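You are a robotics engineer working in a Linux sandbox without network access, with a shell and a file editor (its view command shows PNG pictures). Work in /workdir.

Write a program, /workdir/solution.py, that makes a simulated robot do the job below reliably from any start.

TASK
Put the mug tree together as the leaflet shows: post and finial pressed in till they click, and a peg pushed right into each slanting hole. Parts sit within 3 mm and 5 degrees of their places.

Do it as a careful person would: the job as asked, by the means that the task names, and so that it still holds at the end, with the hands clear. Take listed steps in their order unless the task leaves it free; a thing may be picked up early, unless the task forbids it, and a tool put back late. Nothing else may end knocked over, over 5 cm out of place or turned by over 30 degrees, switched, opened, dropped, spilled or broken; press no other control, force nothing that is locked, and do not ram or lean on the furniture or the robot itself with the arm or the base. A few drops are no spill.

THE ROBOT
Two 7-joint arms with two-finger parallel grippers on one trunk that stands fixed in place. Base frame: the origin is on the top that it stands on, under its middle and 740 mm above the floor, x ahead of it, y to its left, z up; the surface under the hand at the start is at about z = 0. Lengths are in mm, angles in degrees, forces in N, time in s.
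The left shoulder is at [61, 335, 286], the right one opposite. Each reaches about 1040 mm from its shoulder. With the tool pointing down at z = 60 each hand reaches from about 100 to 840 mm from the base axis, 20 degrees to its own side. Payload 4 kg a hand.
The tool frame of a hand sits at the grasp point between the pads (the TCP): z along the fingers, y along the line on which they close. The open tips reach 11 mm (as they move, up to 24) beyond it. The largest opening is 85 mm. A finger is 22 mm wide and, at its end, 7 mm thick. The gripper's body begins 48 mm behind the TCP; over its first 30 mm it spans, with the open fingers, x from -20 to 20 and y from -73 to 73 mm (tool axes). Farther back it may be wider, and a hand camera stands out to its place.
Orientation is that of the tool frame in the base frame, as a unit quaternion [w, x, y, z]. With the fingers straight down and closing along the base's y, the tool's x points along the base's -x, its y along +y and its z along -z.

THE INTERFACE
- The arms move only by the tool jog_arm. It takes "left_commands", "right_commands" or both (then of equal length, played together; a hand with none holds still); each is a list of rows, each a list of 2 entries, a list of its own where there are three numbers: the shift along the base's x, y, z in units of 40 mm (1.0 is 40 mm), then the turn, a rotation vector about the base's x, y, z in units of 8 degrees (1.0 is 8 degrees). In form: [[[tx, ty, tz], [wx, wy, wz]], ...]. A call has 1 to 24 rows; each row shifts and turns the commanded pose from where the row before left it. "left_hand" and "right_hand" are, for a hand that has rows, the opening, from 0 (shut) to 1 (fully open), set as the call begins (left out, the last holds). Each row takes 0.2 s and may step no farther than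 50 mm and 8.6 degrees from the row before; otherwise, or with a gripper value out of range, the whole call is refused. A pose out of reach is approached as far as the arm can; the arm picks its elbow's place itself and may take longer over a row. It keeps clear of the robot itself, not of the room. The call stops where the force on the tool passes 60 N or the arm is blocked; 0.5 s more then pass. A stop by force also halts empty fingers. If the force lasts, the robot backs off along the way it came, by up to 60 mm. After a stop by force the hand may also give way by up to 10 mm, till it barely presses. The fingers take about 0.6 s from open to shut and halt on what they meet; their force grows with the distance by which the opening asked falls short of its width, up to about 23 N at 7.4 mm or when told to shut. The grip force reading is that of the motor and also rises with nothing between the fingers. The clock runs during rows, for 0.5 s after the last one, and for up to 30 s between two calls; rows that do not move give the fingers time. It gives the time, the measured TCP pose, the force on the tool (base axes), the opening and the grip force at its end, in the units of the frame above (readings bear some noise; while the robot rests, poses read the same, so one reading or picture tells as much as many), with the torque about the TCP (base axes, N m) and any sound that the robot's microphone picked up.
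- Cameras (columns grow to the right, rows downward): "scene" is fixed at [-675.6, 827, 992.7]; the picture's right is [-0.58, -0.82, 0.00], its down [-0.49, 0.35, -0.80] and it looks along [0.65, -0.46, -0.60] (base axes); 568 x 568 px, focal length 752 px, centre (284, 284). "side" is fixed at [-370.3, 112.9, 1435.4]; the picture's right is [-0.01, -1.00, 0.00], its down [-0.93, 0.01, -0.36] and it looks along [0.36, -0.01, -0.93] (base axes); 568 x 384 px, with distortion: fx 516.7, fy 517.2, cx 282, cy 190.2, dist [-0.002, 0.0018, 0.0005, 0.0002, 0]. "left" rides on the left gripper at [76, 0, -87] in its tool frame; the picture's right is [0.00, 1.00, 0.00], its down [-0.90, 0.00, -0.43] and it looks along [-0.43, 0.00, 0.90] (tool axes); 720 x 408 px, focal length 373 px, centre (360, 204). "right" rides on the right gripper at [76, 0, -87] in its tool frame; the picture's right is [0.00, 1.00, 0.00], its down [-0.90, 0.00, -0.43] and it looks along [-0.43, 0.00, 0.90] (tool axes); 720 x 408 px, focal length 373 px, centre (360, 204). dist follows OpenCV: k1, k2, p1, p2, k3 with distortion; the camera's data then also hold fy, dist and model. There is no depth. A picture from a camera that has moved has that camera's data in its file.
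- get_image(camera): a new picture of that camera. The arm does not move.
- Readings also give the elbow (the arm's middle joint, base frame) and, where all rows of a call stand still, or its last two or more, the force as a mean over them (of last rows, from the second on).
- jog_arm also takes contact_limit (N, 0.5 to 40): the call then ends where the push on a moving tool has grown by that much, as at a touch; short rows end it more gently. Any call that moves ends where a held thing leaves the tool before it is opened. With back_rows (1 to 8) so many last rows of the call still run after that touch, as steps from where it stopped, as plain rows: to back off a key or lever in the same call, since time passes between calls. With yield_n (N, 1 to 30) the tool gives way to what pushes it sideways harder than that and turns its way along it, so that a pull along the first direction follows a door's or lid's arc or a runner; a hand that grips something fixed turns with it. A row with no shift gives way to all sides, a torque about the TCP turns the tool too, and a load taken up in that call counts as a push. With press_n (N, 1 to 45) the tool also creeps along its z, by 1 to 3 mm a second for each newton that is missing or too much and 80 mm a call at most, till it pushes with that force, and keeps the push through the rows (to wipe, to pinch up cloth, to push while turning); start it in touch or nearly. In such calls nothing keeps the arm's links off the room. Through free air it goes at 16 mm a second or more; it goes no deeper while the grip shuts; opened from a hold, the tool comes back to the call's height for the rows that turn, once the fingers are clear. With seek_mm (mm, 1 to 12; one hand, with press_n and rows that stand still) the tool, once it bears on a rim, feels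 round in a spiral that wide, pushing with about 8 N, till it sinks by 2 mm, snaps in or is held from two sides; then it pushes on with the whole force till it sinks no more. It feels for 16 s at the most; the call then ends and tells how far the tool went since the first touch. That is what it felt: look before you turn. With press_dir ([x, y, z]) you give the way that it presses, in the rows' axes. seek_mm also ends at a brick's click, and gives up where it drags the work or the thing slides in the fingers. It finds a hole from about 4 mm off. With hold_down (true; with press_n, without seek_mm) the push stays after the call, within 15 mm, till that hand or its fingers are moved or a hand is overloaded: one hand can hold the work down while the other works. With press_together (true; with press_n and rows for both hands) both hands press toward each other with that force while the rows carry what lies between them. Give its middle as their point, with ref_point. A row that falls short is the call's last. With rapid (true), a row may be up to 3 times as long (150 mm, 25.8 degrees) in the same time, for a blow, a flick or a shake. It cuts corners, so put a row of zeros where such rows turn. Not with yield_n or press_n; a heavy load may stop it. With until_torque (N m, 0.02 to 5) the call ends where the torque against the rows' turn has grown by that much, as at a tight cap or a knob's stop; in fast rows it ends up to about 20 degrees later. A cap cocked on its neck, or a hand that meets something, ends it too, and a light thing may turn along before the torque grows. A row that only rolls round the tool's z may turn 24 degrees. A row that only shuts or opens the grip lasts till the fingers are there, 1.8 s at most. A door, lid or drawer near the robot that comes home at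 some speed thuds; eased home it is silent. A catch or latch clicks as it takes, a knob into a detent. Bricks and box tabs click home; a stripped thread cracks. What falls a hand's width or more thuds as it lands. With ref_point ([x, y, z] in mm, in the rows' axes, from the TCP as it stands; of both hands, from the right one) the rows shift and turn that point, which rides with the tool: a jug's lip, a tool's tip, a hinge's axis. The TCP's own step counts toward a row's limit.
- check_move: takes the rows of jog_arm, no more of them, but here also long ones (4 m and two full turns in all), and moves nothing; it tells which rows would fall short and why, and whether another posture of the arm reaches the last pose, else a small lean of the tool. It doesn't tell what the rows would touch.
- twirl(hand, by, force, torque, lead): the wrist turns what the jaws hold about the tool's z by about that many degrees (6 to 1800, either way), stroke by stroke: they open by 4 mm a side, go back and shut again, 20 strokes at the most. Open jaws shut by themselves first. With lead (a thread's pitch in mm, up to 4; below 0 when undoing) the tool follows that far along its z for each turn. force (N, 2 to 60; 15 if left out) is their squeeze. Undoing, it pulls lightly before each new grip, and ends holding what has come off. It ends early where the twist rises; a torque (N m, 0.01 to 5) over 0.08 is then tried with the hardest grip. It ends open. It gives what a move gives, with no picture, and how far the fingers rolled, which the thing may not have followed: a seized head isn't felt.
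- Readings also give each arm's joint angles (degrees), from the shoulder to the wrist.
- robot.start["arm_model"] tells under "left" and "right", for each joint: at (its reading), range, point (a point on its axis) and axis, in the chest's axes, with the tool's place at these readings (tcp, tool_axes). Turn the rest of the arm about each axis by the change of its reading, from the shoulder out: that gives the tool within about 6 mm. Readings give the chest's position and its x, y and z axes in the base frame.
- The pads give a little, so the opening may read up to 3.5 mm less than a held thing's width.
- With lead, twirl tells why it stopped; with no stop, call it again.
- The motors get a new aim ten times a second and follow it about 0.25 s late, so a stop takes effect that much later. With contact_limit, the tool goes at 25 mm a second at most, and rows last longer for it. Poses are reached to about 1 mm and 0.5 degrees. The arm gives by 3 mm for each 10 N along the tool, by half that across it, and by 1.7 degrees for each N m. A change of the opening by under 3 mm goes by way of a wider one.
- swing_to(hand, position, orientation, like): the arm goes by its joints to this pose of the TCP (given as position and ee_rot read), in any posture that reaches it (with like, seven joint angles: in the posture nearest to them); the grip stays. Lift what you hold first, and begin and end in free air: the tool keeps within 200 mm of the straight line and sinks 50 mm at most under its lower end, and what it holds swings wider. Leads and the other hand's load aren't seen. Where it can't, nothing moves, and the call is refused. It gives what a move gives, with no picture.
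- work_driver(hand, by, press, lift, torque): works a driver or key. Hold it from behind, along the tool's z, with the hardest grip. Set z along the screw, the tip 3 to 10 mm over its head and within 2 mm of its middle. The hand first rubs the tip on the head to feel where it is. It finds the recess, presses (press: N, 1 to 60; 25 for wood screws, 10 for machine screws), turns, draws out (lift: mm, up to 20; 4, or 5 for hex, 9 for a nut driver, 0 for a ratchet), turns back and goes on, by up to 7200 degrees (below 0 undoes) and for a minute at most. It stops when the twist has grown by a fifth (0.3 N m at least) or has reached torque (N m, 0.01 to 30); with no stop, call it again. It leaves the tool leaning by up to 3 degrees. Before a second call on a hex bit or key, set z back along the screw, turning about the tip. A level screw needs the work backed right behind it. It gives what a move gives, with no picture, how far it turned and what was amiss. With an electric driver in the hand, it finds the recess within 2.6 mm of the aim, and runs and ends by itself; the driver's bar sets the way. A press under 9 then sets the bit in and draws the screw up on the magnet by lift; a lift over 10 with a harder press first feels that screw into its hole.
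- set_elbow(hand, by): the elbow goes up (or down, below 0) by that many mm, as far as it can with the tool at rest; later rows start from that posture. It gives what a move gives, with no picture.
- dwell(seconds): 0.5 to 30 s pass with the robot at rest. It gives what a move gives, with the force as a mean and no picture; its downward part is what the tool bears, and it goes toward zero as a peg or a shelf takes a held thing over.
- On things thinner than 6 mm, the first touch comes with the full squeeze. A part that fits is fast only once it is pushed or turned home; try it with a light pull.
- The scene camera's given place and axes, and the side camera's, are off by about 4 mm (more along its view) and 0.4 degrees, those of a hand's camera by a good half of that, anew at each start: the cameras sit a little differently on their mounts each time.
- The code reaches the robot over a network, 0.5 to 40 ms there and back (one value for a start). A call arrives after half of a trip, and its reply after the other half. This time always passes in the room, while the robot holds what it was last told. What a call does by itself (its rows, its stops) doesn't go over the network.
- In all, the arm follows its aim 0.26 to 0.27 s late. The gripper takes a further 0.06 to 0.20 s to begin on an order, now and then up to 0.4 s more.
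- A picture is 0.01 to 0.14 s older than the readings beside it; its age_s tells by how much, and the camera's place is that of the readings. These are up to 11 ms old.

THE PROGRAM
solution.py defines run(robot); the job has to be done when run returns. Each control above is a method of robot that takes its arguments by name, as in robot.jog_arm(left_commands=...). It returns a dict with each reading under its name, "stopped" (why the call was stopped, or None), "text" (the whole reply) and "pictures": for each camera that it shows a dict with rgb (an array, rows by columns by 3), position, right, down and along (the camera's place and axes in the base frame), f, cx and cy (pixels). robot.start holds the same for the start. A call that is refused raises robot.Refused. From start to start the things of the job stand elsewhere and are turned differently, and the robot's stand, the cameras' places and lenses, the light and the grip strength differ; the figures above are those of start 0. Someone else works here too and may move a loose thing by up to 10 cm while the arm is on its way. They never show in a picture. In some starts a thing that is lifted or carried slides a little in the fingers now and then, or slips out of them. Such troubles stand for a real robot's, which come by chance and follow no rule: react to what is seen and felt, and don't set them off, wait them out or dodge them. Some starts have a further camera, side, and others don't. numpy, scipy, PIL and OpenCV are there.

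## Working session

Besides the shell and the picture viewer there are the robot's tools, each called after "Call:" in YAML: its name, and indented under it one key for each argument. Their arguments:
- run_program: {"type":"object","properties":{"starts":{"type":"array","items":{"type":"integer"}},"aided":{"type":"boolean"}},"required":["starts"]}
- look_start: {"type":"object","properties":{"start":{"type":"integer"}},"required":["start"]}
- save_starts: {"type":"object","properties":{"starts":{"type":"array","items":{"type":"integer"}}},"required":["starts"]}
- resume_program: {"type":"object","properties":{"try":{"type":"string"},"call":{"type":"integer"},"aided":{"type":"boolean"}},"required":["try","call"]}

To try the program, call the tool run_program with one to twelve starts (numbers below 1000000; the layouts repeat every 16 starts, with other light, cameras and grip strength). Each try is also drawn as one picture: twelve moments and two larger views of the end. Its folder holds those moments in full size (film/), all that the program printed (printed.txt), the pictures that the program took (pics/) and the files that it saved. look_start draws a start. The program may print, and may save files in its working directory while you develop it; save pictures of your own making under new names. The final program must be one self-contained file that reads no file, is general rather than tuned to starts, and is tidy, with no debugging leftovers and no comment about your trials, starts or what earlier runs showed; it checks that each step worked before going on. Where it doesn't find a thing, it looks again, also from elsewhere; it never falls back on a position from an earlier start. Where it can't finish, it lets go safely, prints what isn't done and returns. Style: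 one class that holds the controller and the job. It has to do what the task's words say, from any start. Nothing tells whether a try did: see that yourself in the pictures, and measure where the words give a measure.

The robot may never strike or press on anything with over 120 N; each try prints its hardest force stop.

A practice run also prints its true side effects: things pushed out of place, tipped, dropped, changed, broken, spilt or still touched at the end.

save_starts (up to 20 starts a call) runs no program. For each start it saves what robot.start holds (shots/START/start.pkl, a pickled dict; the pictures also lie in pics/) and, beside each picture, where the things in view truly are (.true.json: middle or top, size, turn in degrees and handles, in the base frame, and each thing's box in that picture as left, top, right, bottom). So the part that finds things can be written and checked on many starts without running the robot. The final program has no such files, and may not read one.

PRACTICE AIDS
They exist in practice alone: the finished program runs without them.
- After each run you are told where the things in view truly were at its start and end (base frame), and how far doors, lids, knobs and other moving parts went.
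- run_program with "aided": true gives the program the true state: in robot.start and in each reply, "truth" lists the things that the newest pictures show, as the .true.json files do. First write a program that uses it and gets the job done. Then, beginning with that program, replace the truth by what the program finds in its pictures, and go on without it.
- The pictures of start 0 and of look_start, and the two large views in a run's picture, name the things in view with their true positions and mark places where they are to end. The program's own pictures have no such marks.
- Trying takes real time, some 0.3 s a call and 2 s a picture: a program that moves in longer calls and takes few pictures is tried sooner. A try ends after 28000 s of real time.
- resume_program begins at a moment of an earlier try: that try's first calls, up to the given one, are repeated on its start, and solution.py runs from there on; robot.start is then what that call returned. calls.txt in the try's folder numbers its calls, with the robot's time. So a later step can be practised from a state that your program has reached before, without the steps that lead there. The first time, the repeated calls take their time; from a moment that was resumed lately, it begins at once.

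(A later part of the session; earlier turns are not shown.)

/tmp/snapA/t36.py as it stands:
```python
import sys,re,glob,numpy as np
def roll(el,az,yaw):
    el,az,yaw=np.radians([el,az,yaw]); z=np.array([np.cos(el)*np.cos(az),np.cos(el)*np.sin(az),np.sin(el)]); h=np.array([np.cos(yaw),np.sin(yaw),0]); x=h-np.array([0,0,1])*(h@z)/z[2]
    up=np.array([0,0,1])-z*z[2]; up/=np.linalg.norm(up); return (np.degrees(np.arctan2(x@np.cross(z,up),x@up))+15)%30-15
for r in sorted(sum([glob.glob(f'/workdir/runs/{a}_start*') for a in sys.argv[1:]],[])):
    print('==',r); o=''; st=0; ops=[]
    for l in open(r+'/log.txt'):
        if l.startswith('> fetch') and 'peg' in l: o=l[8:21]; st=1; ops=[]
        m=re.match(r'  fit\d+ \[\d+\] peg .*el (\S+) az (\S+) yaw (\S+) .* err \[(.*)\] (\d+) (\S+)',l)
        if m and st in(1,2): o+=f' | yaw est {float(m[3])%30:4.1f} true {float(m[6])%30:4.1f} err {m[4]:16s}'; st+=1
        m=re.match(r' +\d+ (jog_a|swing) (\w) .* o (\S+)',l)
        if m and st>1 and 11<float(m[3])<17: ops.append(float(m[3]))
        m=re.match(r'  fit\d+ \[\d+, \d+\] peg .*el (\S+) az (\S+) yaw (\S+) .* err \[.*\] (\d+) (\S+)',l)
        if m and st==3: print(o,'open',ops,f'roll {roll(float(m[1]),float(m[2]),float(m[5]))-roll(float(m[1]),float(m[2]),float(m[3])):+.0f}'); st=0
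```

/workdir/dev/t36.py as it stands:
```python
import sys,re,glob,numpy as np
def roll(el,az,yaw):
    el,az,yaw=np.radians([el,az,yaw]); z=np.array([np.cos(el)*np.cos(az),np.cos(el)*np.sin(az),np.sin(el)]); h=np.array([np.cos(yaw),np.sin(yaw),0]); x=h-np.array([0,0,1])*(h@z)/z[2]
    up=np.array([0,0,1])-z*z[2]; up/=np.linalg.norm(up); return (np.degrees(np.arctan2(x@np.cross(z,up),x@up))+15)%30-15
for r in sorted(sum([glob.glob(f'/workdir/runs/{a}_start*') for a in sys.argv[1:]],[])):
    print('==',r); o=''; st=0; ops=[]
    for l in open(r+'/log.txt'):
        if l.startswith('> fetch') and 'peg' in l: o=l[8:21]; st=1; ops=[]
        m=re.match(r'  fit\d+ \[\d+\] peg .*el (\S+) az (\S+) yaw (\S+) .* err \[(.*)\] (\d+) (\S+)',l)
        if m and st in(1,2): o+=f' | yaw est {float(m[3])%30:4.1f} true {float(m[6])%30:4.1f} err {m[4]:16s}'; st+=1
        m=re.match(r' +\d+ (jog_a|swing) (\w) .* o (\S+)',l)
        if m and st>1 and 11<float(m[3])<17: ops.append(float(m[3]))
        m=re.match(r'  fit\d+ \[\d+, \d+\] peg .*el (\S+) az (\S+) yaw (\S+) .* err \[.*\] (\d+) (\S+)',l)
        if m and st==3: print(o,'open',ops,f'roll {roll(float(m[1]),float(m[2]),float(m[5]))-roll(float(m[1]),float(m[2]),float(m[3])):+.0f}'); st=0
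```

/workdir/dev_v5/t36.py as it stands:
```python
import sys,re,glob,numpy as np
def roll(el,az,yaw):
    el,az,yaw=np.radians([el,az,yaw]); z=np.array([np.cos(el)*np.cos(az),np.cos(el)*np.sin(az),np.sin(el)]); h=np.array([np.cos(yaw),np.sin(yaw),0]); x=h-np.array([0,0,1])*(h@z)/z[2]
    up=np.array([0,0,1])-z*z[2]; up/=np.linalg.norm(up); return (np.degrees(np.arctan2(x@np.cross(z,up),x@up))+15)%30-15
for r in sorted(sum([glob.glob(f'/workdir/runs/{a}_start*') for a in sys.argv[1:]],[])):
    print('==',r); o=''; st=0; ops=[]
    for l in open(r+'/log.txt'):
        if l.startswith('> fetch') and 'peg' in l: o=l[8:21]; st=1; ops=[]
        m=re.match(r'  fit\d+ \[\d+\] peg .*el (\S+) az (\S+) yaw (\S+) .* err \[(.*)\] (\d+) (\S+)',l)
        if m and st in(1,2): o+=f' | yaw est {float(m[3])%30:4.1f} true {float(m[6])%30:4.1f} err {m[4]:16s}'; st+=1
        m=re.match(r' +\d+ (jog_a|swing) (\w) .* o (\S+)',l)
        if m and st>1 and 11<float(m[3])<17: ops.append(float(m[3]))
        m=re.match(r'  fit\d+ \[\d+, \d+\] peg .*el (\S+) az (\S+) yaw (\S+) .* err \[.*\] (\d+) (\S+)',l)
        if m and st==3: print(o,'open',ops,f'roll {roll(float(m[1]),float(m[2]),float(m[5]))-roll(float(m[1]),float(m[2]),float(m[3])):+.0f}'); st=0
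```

```bash
cd /workdir && python3 dev/t36.py 034 | cut -c1-15,95-220
```

```text
== /workdir/run
lower peg 1 c |-0.2  0.6   open [14.4, 14.4, 14.4, 14.4, 14.4] roll +15
lower peg 2 c |-0.3  1.3   open [14.5, 14.5, 14.5, 14.5, 14.5] roll -17
middle peg 1  |-0.1  2.    open [14.6, 14.6, 14.6, 14.6, 14.6] roll +15
middle peg 2  |-0.   1.    open [14.2, 14.2, 14.2, 14.2, 14.2, 14.2] roll -15
upper peg 1 c |-1.4 -2.1   open [14.0, 14.0, 14.0, 14.0, 14.0] roll -15
upper peg 2 c |-0.7 -1.5   open [14.7, 14.7, 14.7, 14.7, 14.7, 14.7] roll -14
== /workdir/run
lower peg 1 c | 1.5 -0.5   open [14.4, 14.4, 14.4, 14.4, 14.4] roll +15
lower peg 2 c | 0.3  0.1   open [14.4, 14.4, 14.4, 14.4, 14.4] roll +16
middle peg 1  | 1.   0.8   open [14.3, 14.3, 14.3, 14.3, 14.3] roll +15
middle peg 2  |-0.1  0.2   open [14.3, 14.3, 14.3, 14.3, 14.3] roll -16
upper peg 1 c | 2.2 -1.7   open [14.6, 14.6, 14.6, 14.6] roll -15
upper peg 2 c | 0.9 -1.5   open [14.4, 14.4, 14.4, 14.4, 14.4] roll +15
== /workdir/run
lower peg 1 c |-0.1  0.9   open [14.2, 14.2, 14.2, 14.2, 14.2, 14.2] roll +14
lower peg 2 c | 1.8  0.5   open [14.7, 14.7, 14.7, 14.7, 14.7] roll +15
middle peg 1  | 2.8 -2.9   open [14.7, 14.7, 14.7, 14.7, 14.7] roll -14
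middle peg 2  | 1.   0.5   open [14.4, 14.4, 14.4, 14.4, 14.4, 14.4] roll +16
upper peg 1 c | 0.6 -2.2   open [14.2, 14.2, 14.2, 14.2, 14.2] roll -14
upper peg 2 c | 0.7  0.8   open [14.2, 14.2, 14.2, 14.2, 14.2] roll +15
== /workdir/run
lower peg 1 c | 2.9 -2.3   open [14.4, 14.4, 14.4, 14.4, 14.4, 14.4, 14.4] roll +2
== /workdir/run
lower peg 1 c |-0.3  0.2   open [14.5, 14.5, 14.5, 14.5, 14.5, 14.5, 14.5] roll -14
lower peg 2 c |-0.2  1.9   open [14.5, 14.5, 14.5, 14.5, 14.5] roll -15
middle peg 1  |-0.5  0.9   open [14.3, 14.3, 14.3, 14.3, 14.3, 14.3, 14.3] roll +13
middle peg 2  | 0.3 -1.2   open [14.6, 14.6, 14.6, 14.6, 14.6] roll +15
upper peg 1 c |.1 0.4      open [14.3, 14.3, 14.3, 14.3, 14.3] roll +15
upper peg 2 c | 0.1 -0.1   open [14.4, 14.4, 14.4, 14.4, 14.4, 14.4] roll -16
== /workdir/run
lower peg 1 c |-1.7  0.9   open [14.6, 14.6, 14.6, 14.6, 14.6] roll -16
lower peg 2 c |-1.1  1.1   open [14.4, 14.4, 14.4, 14.4, 14.4, 14.4] roll +15
middle peg 1  |-0.  -0.3   open [14.2, 14.2, 14.2, 14.2, 14.2] roll +15
middle peg 2  | 0.1  0.6   open [14.5, 14.5, 14.5, 14.5, 14.5, 14.5] roll -14
upper peg 1 c |-1.  -3.    open [14.3, 14.3, 14.3, 14.3, 14.3] roll -15
upper peg 2 c |-0.8 -2.7   open [14.6, 14.6, 14.6, 14.6, 14.6] roll +15
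== /workdir/run
lower peg 1 c |.1 0.1      open [14.4, 14.4, 14.4, 14.4, 14.4, 14.4] roll -14
lower peg 2 c |-0.7  0.4   open [14.5, 14.5, 14.5, 14.5, 14.5, 14.5] roll -16
middle peg 1  | 0.1 -2.9   open [14.6, 14.6, 14.6, 14.6, 14.6, 14.6] roll -15
middle peg 2  | 1.2 -2.4   open [14.3, 14.3, 14.3, 14.3, 14.3] roll -15
upper peg 1 c |-0.3  0.3   open [14.3, 14.3, 14.3, 14.3, 14.3, 14.3] roll -14
upper peg 2 c |-0.2 -2.9   open [14.6, 14.6, 14.6, 14.6] roll -15
== /workdir/run
lower peg 1 c | 0.7 -0.9   open [14.4, 14.4, 14.4, 14.4, 14.4, 14.4, 14.4] roll -7
lower peg 2 c | 2.6 -3.4   open [14.8, 14.8, 14.8, 14.8, 14.8] roll -1
middle peg 1  |.7 9.3      open [15.2, 15.2, 15.2, 15.2, 15.2] roll +8
middle peg 2  |.3 0.6      open [14.9, 14.9, 14.9, 14.9, 14.7, 14.7] roll +18
upper peg 1 c | 1.  -0.9   open [14.9, 14.9, 14.9, 14.9, 14.9, 14.9] roll -18
upper peg 2 c | 0.5 -0.2   open [14.6, 14.6, 14.6, 14.6, 14.6] roll -14
```

```bash
cd /workdir && sed -n 108,140p runs/034_start3/log.txt | cut -c1-210; echo ...; sed -n 172,225p runs/034_start3/log.txt | cut -c1-210; ls runs/034_start3/film
```

```text
    81 swing r t=183.2 [320.1, -301.9, 430.5] F [0.5, 0.2, 0.2] o 85.5 q [2, -7, -3, 90, 0, 97, 85]  
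  fit20 [76, 80] tree [202.4  56.7   0. ] el 89.9 az 160.4 yaw -0.0 share 0.89/471 d [-1.21 -1.35  0.02 -0.02 -0.06  0.  ] err [0.3 0.7 0. ] 0 -87.0
  fit21 [76, 80] tree [202.2  56.9   0. ] el 89.9 az -173.8 yaw 92.8 share 0.89/547 d [ 0.16  0.23  0.01 -0.06 -0.    2.79] err [0.  0.8 0. ] 0 -87.0
< carry_out cpu 24.1
> carry_out lower peg 1 call 81 t=183.2
> turn_tree call 81 t=183.2
  effort [1.56]
  effort [1.56 1.53 1.89 1.49 1.65 1.78 1.54 1.33 1.48 2.3  1.7  1.8 ]
> fetch lower peg 1 call 81 t=183.2
    82 jog_a l left_hand=0.42 t=193.8 [320.1, 418.4, 429.9] F [-1.1, 0.2, 0.2] o 36.5 q [-16, -5, 3, 89, 0, 96, -26]  
  best left take the lower peg 1 [2.39 2.52 2.53] 12 18
    83 swing l t=197.4 [306.6, 165.1, 115.8] F [0.1, -0.3, 0.3] o 36.5 q [48, 45, -2, 97, 15, 82, 11]  
  fit22 [85] peg [295.  202.9   0.3] el 89.7 az -155.0 yaw -69.0 share 0.59/134 d [ 0.96  0.91 -0.2  -0.    0.24  0.  ] err [ 0.8  1.8 -0.3] 0 -84.0
    86 jog_a l left_hand=0.42 t=199.4 [308.5, 166.7, 114.7] F [-0.2, 0.8, -0.7] o 36.5 q [48, 45, -1, 97, 16, 81, 11]  
    87 jog_a l contact_limit=8.00 t=202.1 [294.2, 203.1, 75.5] F [-0.3, 0.7, -0.1] o 36.5 q [46, 47, -1, 105, 17, 72, 10]  
    88 jog_a l left_hand=0.00 t=203.2 [294.2, 203.0, 75.6] F [1.1, 0.0, 0.7] o 14.4 q [46, 47, -1, 105, 17, 72, 10]  
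    89 jog_a l t=204.8 [294.8, 202.1, 100.6] F [0.5, -0.3, 0.0] o 14.4 q [46, 44, -1, 105, 17, 75, 11]  
    90 jog_a l t=206.1 [294.2, 202.8, 146.8] F [-0.2, 0.2, 0.2] o 14.4 q [46, 39, -2, 104, 17, 81, 12]  
  fit23 [92] peg [293.3 203.9  68.2] el 89.2 az -4.7 yaw -69.7 share 0.77/133 d [ 0.99 -0.4   0.97  0.1  -1.59 -0.11] err [-0.1  2.9 -2.3] 1 -84.0
> offer left lower peg 1 call 92 t=207.1
  best left put in the lower peg 1 [1.1  1.23  inf] 2 12
    93 swing l t=208.8 [310.4, 174.7, 166.8] F [-0.4, 0.4, -0.3] o 14.4 q [33, 26, -3, 107, 4, 70, 24]  
    94 swing l t=211.5 [197.2, 164.0, 159.8] F [0.2, 0.8, -0.1] o 14.4 q [12, 18, -2, 131, -29, 59, 64]  
  best right watch from the side [1.93 1.95 2.08] 36 344
    97 swing r t=245.6 [164.1, -180.0, 757.9] F [-0.2, -0.4, 0.0] o 85.5 q [27, -23, -52, 56, 47, 110, 92] dq [ 23.73  11.6  -17.24  -0.12  30.34  11.54 -19.68] 
    98 swing r t=257.3 [41.2, -181.1, 820.9] F [-0.3, 0.0, -0.4] o 85.5 q [20, -34, -64, 51, 53, 107, 85]  
FAILED offer the right arm finds no way to watch from the side
> draw_out left lower peg 1 call 98 t=257.3
    99 jog_a l t=258.0 [197.1, 163.8, 159.9] F [0.4, 0.2, -0.6] o 14.4 q [12, 18, -2, 131, -29, 59, 64]  
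< carry_out cpu 73.1
  best right stand aside [0.92 0.99 0.99] 48 96
    100 swing r t=261.7 [320.5, -303.7, 429.8] F [-0.7, 0.0, -1.1] o 85.5 q [3, -7, -2, 90, 0, 97, 85]  
  best left stand aside [0.85 0.91 0.92] 48 96
...
> carry_out lower peg 1 call 125 t=315.7
> turn_tree call 125 t=315.7
  effort [1.42]
  effort [1.42 1.53 1.89 1.49 1.65 1.78 1.54 1.38 1.48 2.14 1.55 1.79]
> offer left lower peg 1 call 125 t=315.7
  best left put in the lower peg 1 [1.05 1.21  inf] 2 12
    126 swing l t=327.8 [197.7, 163.8, 160.1] F [-1.2, -0.5, -1.1] o 14.4 q [12, 18, -2, 131, -28, 59, 64]  
  best right watch from the side [1.93 1.98 2.08] 31 336
    129 swing r t=361.9 [128.3, -211.4, 681.5] F [-0.3, 0.5, 0.0] o 85.5 q [34, -28, -52, 72, 46, 114, 54] dq [ 29.95  17.45 -20.75  -0.27  30.38  17.28 -30.68] 
    130 swing r t=372.6 [-233.6, -348.2, 435.1] F [-0.1, 0.0, 0.1] o 85.5 q [60, -1, -112, 83, -8, 100, 110]  
    131 swing r t=377.6 [60.0, 134.1, 179.3] F [0.4, 0.3, -0.5] o 85.5 q [-42, -68, -125, 70, 8, 87, 67]  
  fit28 [128, 133] peg [202.9 101.8 118. ] el 35.1 az 92.7 yaw -27.0 share 0.82/208 d [-2.34  0.19 -1.6  -0.11 -0.85  0.09] err [1.2 0.1 0.6] 55 -42.0
  fit28 [128, 133] tree [203.6  56.9   0.1] el 89.9 az -112.5 yaw 93.0 share 0.85/419 d [ 0.23 -0.49  0.06 -0.02 -0.05  0.13] err [1.5 0.8 0.1] 0 -87.0
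  tip [ 1.91  1.66 33.04] lean [0.01 0.23] tree tilt [-0.02 -0.05]
    134 jog_a l contact_limit=6.00 t=380.8 [197.3, 141.3, 142.8] F [0.0, 0.1, -0.7] o 14.4 q [15, 22, -4, 131, -32, 54, 63]  
  fit29 [136, 137] peg [203.   79.6 100.6] el 35.1 az 93.4 yaw -26.1 share 0.77/197 d [ 0.17 -0.17  3.41 -0.26 -0.16  0.2 ] err [0.8 1.  0.2] 55 -42.0
  fit29 [136, 137] tree [203.4  56.9   0.1] el 89.9 az -146.4 yaw 92.9 share 0.85/410 d [ 0.06  0.13  0.1  -0.06 -0.04 -0.03] err [1.3 0.8 0.1] 0 -87.0
  tip [0.4  0.8  4.89] lean [ 0.09 -0.31] tree tilt [-0.06 -0.04]
    138 jog_a l t=383.2 [197.3, 141.4, 142.7] F [0.8, 0.8, 1.1] o 14.4 q [15, 22, -4, 131, -32, 54, 63]  
> slide left lower peg 1 call 138 t=383.2
    139 jog_a l t=384.5 [197.7, 129.6, 134.3] F [-0.5, 0.3, -0.6] o 14.4 q [16, 24, -5, 131, -33, 53, 62]  
  fit30 [140, 141] peg [203.6  67.8  92.6] el 34.7 az 94.1 yaw -26.1 share 0.67/159 d [ 0.17 -0.26  1.12 -0.3  -2.31  0.23] err [ 1.   0.3 -0.1] 55 -42.0
  fit30 [140, 141] tree [203.5  57.    0.1] el 89.9 az -156.2 yaw 92.5 share 0.83/432 d [ 0.03 -0.03  0.1  -0.13 -0.05 -0.43] err [1.2 0.8 0.1] 0 -87.0
  tip [ 0.61  0.8  -9.43] lean [-0.37 -1.22] tree tilt [-0.13 -0.06]
    142 jog_a l t=386.0 [198.8, 124.8, 125.9] F [0.1, -0.8, 0.4] o 14.4 q [14, 26, -6, 131, -35, 51, 68]  
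    143 jog_a l left_hand=0.42 t=386.9 [198.9, 124.9, 125.9] F [0.6, 0.6, 0.4] o 36.5 q [14, 26, -6, 131, -35, 51, 68]  
    144 jog_a l t=388.4 [225.4, 145.1, 170.3] F [0.4, 0.3, 0.2] o 36.5 q [11, 21, -4, 125, -29, 63, 64]  
  fit31 [146, 147] tree [203.7  55.3   0.1] el 89.9 az -124.6 yaw 92.4 share 0.80/536 d [-1.65 -0.2   0.13 -0.03 -0.04 -0.07] err [0.7 0.2 0.1] 0 -87.0
  fit32 [146, 147] peg [203.4  60.2  88.3] el 31.5 az 91.0 yaw -87.7 share 0.87/190 d [ 0.19 -0.24  0.07  0.46 -1.36  0.  ] err [0.7 1.1 0.5] 58 -39.0
  judge lower peg 1 OK  [ 0.5 -0.1  0.6] sag 3.50 aside +1.21 TRUE tilt 58 roll +1.1 tree [(0.6)]
  best right stand aside [1.   1.04 1.06] 48 96
  best left stand aside [0.84 0.9  0.91] 48 96
    148 swing l t=422.0 [319.7, 415.2, 430.7] F [-1.2, 0.7, 0.3] o 36.5 q [-17, -5, 1, 89, 0, 96, 63]  
  best right stand aside [1.   1.04 1.06] 48 96
FAILED carry_out the right arm finds no way to stand aside
< carry_out cpu 168.4
  best right stand aside [1.   1.04 1.06] 48 96
  best right stand aside [1.   1.04 1.06] 48 96
  best right stand aside [1.   1.04 1.06] 48 96
  best right stand aside [1.   1.04 1.06] 48 96
  best right stand aside [1.   1.04 1.06] 48 96
END ['lower peg 1', 'post'] 1750.3420906066895 584.781551679 [('foot', [203.0, 55.0, 11.0], 14.0, 0), (' peg', [179.0, 243.0, 45.0], -84.0, 0), (' peg', [184.0, 189.0, 45.0], -84.0, 0), (' peg', [234.0, 249.0, 
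00_0s.png
01_20s.png
02_43s.png
03_60s.png
04_95s.png
05_124s.png
06_148s.png
07_178s.png
08_243s.png
09_289s.png
10_359s.png
11_422s.png
```

View /workdir/runs/034_start3/film.png

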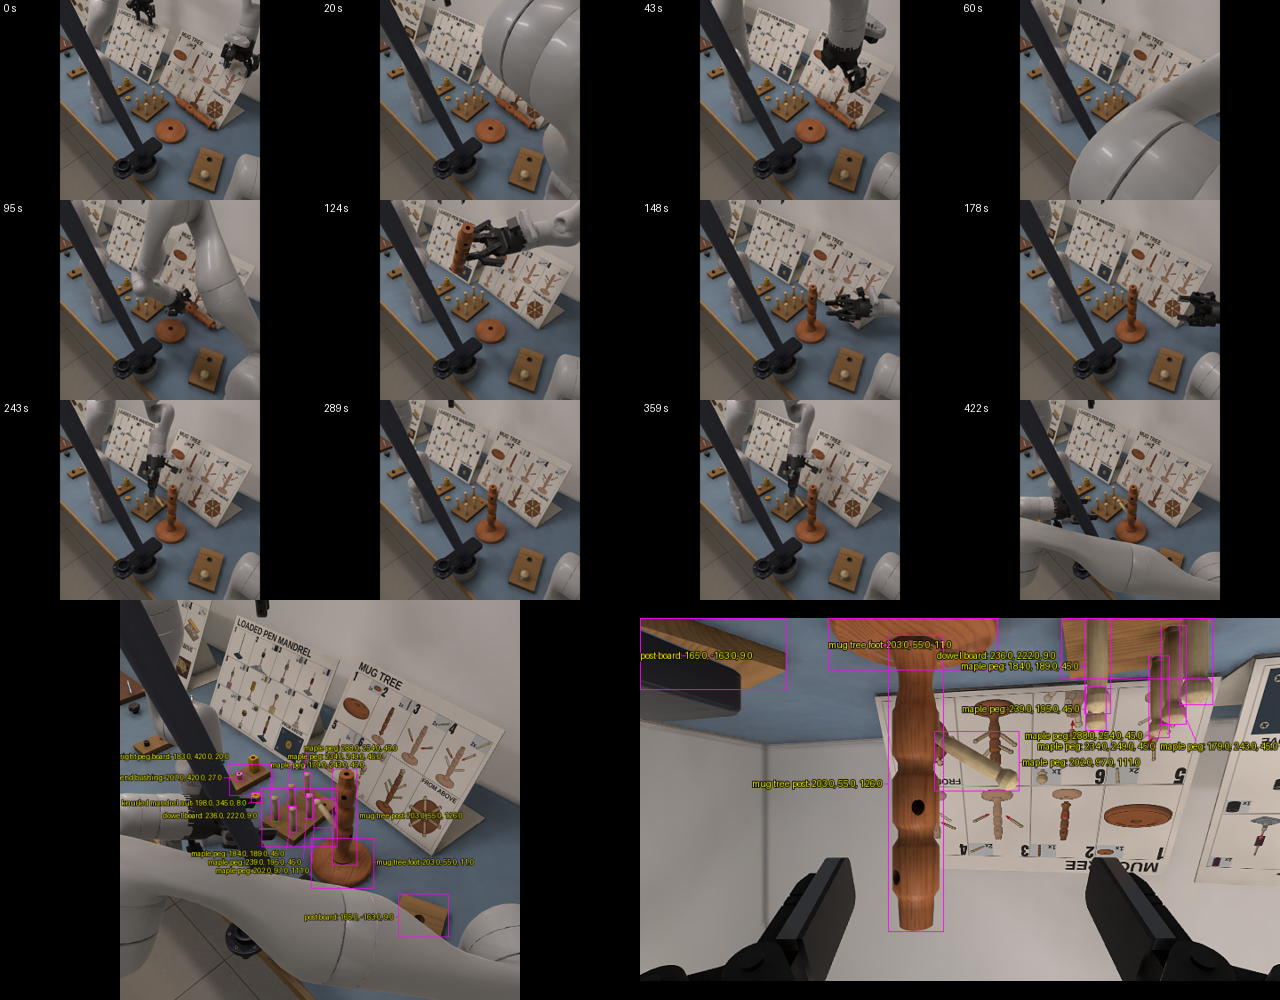

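```bash
cd /workdir && grep -h "dq \[" runs/03[1-4]_*/log.txt | cut -c1-220 | head -40; grep -c swing runs/034_*/log.txt; tail -n +18 /tmp/planA.txt | cut -c1-200; pkill -f plan.py; cd dev; timeout 400 python3 -m cProfile -s cumtime plan.py l 5 | head -45 | cut -c1-150
```

```text
    31 swing r t=72.6 [176.1, -16.9, 391.6] F [-0.1, 0.1, -0.3] o 85.4 q [56, -1, -25, 93, 12, 83, -85] dq [-25.03   0.5  -24.72  -0.62  -0.13  -0.19   0.41] 
    61 swing l t=133.3 [255.1, 39.8, 370.0] F [-0.1, -0.6, -0.3] o 85.2 q [48, 5, -9, 90, 1, 84, -61] dq [-7.76  0.3  -8.81 -0.26  0.97  0.05 -1.11] 
    140 swing l t=282.9 [340.4, 188.4, 334.9] F [0.4, -0.5, 0.2] o 85.2 q [28, 0, -14, 104, 16, 76, 24] dq [-15.35   0.57 -15.26  -0.53  -0.12   0.16  -0.08] 
    301 swing l t=525.9 [146.1, 66.4, 213.2] F [0.5, 0.1, 0.0] o 14.7 q [87, -4, -8, 135, 30, 43, -87] dq [-8.5   0.23 -7.72 -0.4  -1.09 -0.31  1.77] 
    29 swing r t=64.0 [241.4, -47.3, 351.4] F [0.6, -0.4, 0.6] o 84.9 q [41, -2, -12, 101, -4, 74, -54] dq [-12.83   0.41 -11.94  -0.29  -0.91  -0.04   1.22] ['head pan, tilt: [6.2, 62.1]']
    254 swing r t=453.8 [320.1, -315.8, 430.2] F [0.1, 0.3, 0.1] o 85.0 q [1, -7, -1, 90, 0, 97, -2] dq [-23.87  -8.13  -0.69  -1.3    7.48   6.18 -68.38] ['head pan, tilt: [6.2, 62.1]', 'heard: thud', 'stopped (left han
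    284 swing l t=517.8 [281.7, 251.3, 331.7] F [0.6, 0.0, 0.5] o 84.6 q [43, 1, 39, 105, -11, 92, 51] dq [10.94 -0.26 11.51  0.49 -0.16 -0.11  0.56] ['head pan, tilt: [6.2, 62.1]']
    400 swing r t=722.9 [248.5, -160.0, 265.4] F [-0.3, -0.3, -0.1] o 14.5 q [76, 0, 16, 118, 16, 71, -80] dq [21.77 -0.63 21.6   0.63  0.21  0.11 -0.42] ['head pan, tilt: [6.2, 62.1]']
    412 swing l t=756.7 [311.7, 118.5, 424.7] F [-0.2, 0.4, 0.0] o 85.2 q [22, 2, -10, 84, -9, 94, -26] dq [-9.63  0.34 -9.71 -0.31 -0.03  0.07 -0.2 ] ['head pan, tilt: [6.2, 62.1]']
    560 swing r t=1058.7 [167.9, -118.8, 297.3] F [-0.1, -0.6, 0.0] o 85.0 q [96, -1, -32, 136, 46, 80, -10] dq [-8.9   0.17 -8.21 -0.38  0.12 -0.24  0.41] ['head pan, tilt: [6.2, 62.1]']
    673 swing r t=1326.6 [148.8, -16.4, 341.6] F [-0.2, -0.6, 0.3] o 85.1 q [81, -2, -8, 105, 17, 73, -95] dq [-8.94  0.24 -8.54 -0.34 -0.47  0.06  0.64] ['head pan, tilt: [6.2, 62.1]']
    1011 swing r t=2083.3 [223.2, -276.6, 346.6] F [-0.6, -1.1, 0.6] o 85.0 q [64, 0, -2, 115, 25, 101, -7] dq [ 9.05 -0.31  9.1   0.11 -0.13  0.03 -0.11] ['head pan, tilt: [6.2, 62.1]']
    1045 swing r t=2156.1 [227.3, -102.0, 401.2] F [-0.3, 0.4, -0.4] o 85.0 q [22, -1, -12, 93, -18, 95, 150] dq [-12.62   0.1  -12.32  -0.23  -0.15  -0.08   0.35] ['head pan, tilt: [6.2, 62.1]']
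    1048 swing r t=2162.8 [255.8, -92.7, 401.9] F [-0.8, 0.5, 0.3] o 85.0 q [22, -1, -14, 92, -14, 90, 60] dq [-8.66  0.29 -8.37 -0.25 -0.21  0.15  0.53] ['head pan, tilt: [6.2, 62.1]']
    1069 swing r t=2215.2 [170.8, -231.8, 334.1] F [-0.1, -0.2, -0.6] o 85.0 q [84, 3, -32, 127, 28, 101, -21] dq [-12.24   0.62 -12.32  -0.4    0.13   0.38  -0.46] ['head pan, tilt: [6.2, 62.1]']
    1114 swing r t=2303.1 [157.2, 1.9, 340.8] F [1.1, 0.1, 0.1] o 85.0 q [77, 2, -10, 100, 16, 76, -99] dq [-10.18   0.38 -10.61  -0.28   0.45   0.22  -0.35] ['head pan, tilt: [6.2, 62.1]']
    1192 swing r t=2493.4 [151.6, -115.9, 284.5] F [0.0, -0.1, 0.4] o 85.0 q [102, -3, -20, 132, 40, 76, -9] dq [-13.24   0.15 -12.32  -0.35  -0.21  -0.75   1.13] ['head pan, tilt: [6.2, 62.1]']
    41 swing r t=95.3 [592.0, -67.0, 779.4] F [-6.2, -6.4, 0.9] o 83.1 q [-75, -26, -88, 78, 62, 23, -7] dq [  3.56  -3.27 -11.61  -4.2   22.32 -23.69   8.2 ] ['stops so far: 1, the hardest at 60 N', 'stopped (right hand
    434 swing r t=812.1 [118.8, 77.8, 404.3] F [0.6, 0.8, -0.6] o 84.7 q [80, 0, -19, 96, 25, 69, -102] dq [-19.23   0.56 -19.13  -0.51  -0.01  -0.07   0.18] ['stops so far: 1, the hardest at 60 N']
    61 swing r t=141.7 [260.0, -536.3, 385.9] F [-0.4, 0.2, 0.6] o 85.3 q [-64, 0, -13, 92, -5, 93, 49] dq [-12.71   0.33 -12.73  -0.37   0.15  -0.1   -0.22] 
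    7 swing r t=15.9 [355.3, -216.2, 469.9] F [-0.5, -0.1, 0.0] o 85.2 q [27, -2, 7, 78, -1, 99, 75] dq [ 8.95 -0.31  8.67  0.24  0.24  0.06 -0.33] 
    148 swing l t=274.5 [329.3, 307.0, 332.1] F [0.4, -0.2, -0.7] o 36.4 q [-3, 3, -8, 100, 0, 88, -74] dq [-9.    0.31 -9.44 -0.23  0.29  0.01 -0.49] 
    517 swing r t=943.6 [433.1, 147.5, 714.6] F [0.2, 0.4, 0.3] o 35.7 q [20, 0, -22, 84, -58, 22, 24] dq [-10.64   0.22 -10.55  -0.37  -0.05   0.09  -0.05] 
    33 swing r t=73.6 [291.0, -132.6, 376.0] F [-0.2, 0.7, 0.3] o 85.2 q [11, 3, -10, 95, -19, 91, 77] dq [-10.16   0.42 -10.68  -0.27   0.26  -0.2   -0.44] 
    241 swing r t=397.2 [251.1, -41.7, 394.4] F [-0.3, 0.8, 0.5] o 85.4 q [37, 1, -18, 90, -1, 84, -49] dq [-17.94   0.66 -18.41  -0.65   0.51   0.14  -0.4 ] 
    248 swing r t=411.5 [182.1, -59.2, 350.1] F [0.2, -0.4, -1.1] o 85.4 q [42, -2, -13, 101, -11, 82, 130] dq [-13.39   0.39 -12.83  -0.59  -0.48   0.32   0.63] 
    338 swing r t=576.0 [74.8, -52.1, 214.8] F [0.0, -0.1, 0.7] o 15.2 q [87, 1, -10, 126, 12, 51, -78] dq [-9.84  0.38 -9.94 -0.32  0.23  0.16 -0.24] 
    354 swing r t=598.6 [78.1, -50.1, 207.3] F [0.6, -0.1, -0.2] o 15.2 q [86, 2, -10, 126, 12, 49, -77] dq [-9.67  0.25 -9.93 -0.28  0.5   0.1  -0.83] 
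    693 swing l t=1230.0 [171.0, 45.6, 347.9] F [0.3, 0.6, 0.7] o 85.1 q [45, -1, -15, 101, -8, 80, 120] dq [-15.36   0.13 -15.04  -0.25  -0.29  -0.19   0.42] 
    717 swing r t=1275.0 [283.7, -141.8, 379.4] F [-0.4, 0.1, -0.8] o 84.8 q [34, -1, 11, 96, -16, 90, 68] dq [12.86 -0.35 12.61  0.33  0.2  -0.13 -0.33] 
    749 swing l t=1362.8 [107.8, 7.0, 400.7] F [-0.2, -0.2, 0.5] o 85.0 q [90, 4, -12, 90, 22, 93, -110] dq [-11.5    0.36 -12.11  -0.51   0.38   0.41  -0.48] 
    816 swing r t=1536.1 [279.7, -71.3, 393.7] F [-0.1, 0.2, 0.5] o 84.8 q [32, 1, -12, 90, -6, 86, -40] dq [-12.39   0.49 -12.41  -0.51   0.14   0.24   0.22] 
    32 swing r t=71.7 [176.3, -17.2, 391.3] F [-0.6, -0.3, 0.0] o 85.0 q [64, -1, -16, 93, 12, 84, -85] dq [-16.56   0.45 -15.93  -0.44  -0.43  -0.12   0.65] 
    171 swing l t=292.8 [352.9, 115.2, 349.3] F [-0.8, -0.5, 0.3] o 85.1 q [58, 1, -1, 104, 29, 73, 94] dq [ 7.78 -0.23  8.28  0.13 -0.39 -0.05  0.81] 
    326 swing l t=529.4 [110.8, 205.3, 270.3] F [0.3, 1.2, -0.3] o 85.4 q [42, -1, -15, 121, -4, 85, 10] dq [-8.98  0.32 -8.95 -0.38  0.03  0.12  0.08] 
    385 swing l t=641.9 [254.0, 262.3, 310.0] F [-1.0, 0.2, 0.5] o 84.7 q [62, 1, 4, 117, 25, 89, 44] dq [ 9.18 -0.28  9.25  0.33 -0.02 -0.06 -0.1 ] 
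    262 swing r t=459.1 [79.2, -103.7, 211.3] F [-0.3, 1.4, 0.1] o 14.6 q [73, -3, -26, 130, 13, 54, -92] dq [-11.86   0.18 -11.33  -0.43  -0.51  -0.13   0.67] 
    177 swing r t=340.7 [262.1, -500.4, 371.1] F [-0.3, 0.8, -0.4] o 14.8 q [-76, 0, -48, 96, 12, 92, 72] dq [10.8  -0.12 10.38  0.13  0.17  0.12 -0.3 ] 
    29 swing r t=56.2 [264.4, -101.9, 379.0] F [-1.0, -0.1, 0.3] o 85.2 q [21, 0, -13, 95, -14, 88, 60] dq [-12.96   0.24 -12.99  -0.29   0.01  -0.11  -0.1 ] 
    42 swing r t=94.3 [275.1, -216.3, 251.2] F [0.2, 0.7, 0.3] o 57.8 q [6, 3, -9, 117, -10, 71, -41] dq [-8.52  0.24 -9.11 -0.17  0.51 -0.1  -0.94] 
runs/034_start12/log.txt:166
runs/034_start13/log.txt:105
runs/034_start14/log.txt:145
runs/034_start3/log.txt:55
runs/034_start5/log.txt:123
runs/034_start6/log.txt:111
runs/034_start8/log.txt:272
runs/034_start9/log.txt:263
  18 L 4 tree [213.  13.] OK   swings 127 turns 1 cpu 86 watch 46  
  19 L 5 tree [266.   2.] OK   swings 111 turns 0 cpu 58 watch 35  
   5 L 5 tree [246.  37.] OK   swings 136 turns 1 cpu 159 watch 26  ['noroute right watch from the side 23s', 'noroute right watch from the side 22s',
         19022311 function calls (19003129 primitive calls) in 160.244 seconds

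   Ordered by: cumulative time

   ncalls  tottime  percall  cumtime  percall filename:lineno(function)
    448/1    0.007    0.000  160.258  160.258 {built-in method builtins.exec}
        1    0.000    0.000  160.258  160.258 plan.py:1(<module>)
        1    0.000    0.000  158.980  158.980 plan.py:84(trial)
        1    0.000    0.000  158.851  158.851 src:1309(assemble)
        9    0.000    0.000  155.053   17.228 plan.py:68(carry_out)
        9    0.001    0.000  155.053   17.228 src:1267(carry_out)
       25    0.263    0.011  102.599    4.104 src:941(watch)
       84    0.004    0.000   97.510    1.161 plan.py:60(swing_to_best)
       84    0.003    0.000   97.504    1.161 src:526(swing_to_best)
       87    0.003    0.000   97.192    1.117 plan.py:56(route)
       87    1.884    0.022   97.187    1.117 src:418(route)
     4261    0.351    0.000   82.516    0.019 src:428(free)
     4348    0.350    0.000   82.413    0.019 src:422(measure)
        9    0.001    0.000   80.287    8.921 plan.py:49(insert)
        9    0.000    0.000   80.286    8.921 src:1240(insert)
        8    0.001    0.000   79.710    9.964 src:1197(offer)
        9    0.003    0.000   70.362    7.818 src:1185(watch_hole)
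    10463   20.902    0.002   66.295    0.006 src:356(room)
     5327    0.162    0.000   54.782    0.010 src:371(hand_room)
      405    0.127    0.000   46.291    0.114 src:516(rate)
     5110    2.072    0.000   43.903    0.009 src:376(link_room)
        5    0.009    0.002   39.195    7.839 src:956(inspect)
      331    0.199    0.001   36.129    0.109 src:386(best_postures)
    15590    0.316    0.000   28.541    0.002 distance.py:2793(cdist)
    11329   27.951    0.002   27.951    0.002 {built-in method scipy.spatial._distance_pybind.cdist_euclidean}
        9    0.003    0.000   25.511    2.835 src:1043(fetch)
    25448   20.108    0.001   24.082    0.001 src:251(forward)
    19461    1.286    0.000   23.369    0.001 src:330(link_balls)
     1400    4.503    0.003   21.936    0.016 src:262(converge)
       18    0.028    0.002   20.177    1.121 src:1018(plan_pick)
    10003    0.263    0.000   15.466    0.002 src:348(arm_balls)
       41    0.002    0.000   13.380    0.326 src:533(go_to_any)
       43    0.028    0.001   12.231    0.284 src:537(park)
      331    0.280    0.001   12.060    0.036 src:280(postures)
   308209   11.618    0.000   11.618    0.000 {method 'reduce' of 'numpy.ufunc' objects}
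    20308    0.541    0.000   10.178    0.001 src:117(viewpoint)
     6526    1.426    0.000    9.127    0.001 _validation.py:12(validate_graph)
       71    0.004    0.000    8.459    0.119 src:1012(rate_insertions)
    58978    3.786    0.000    8.019    0.000 function_base.py:26(linspace)
```

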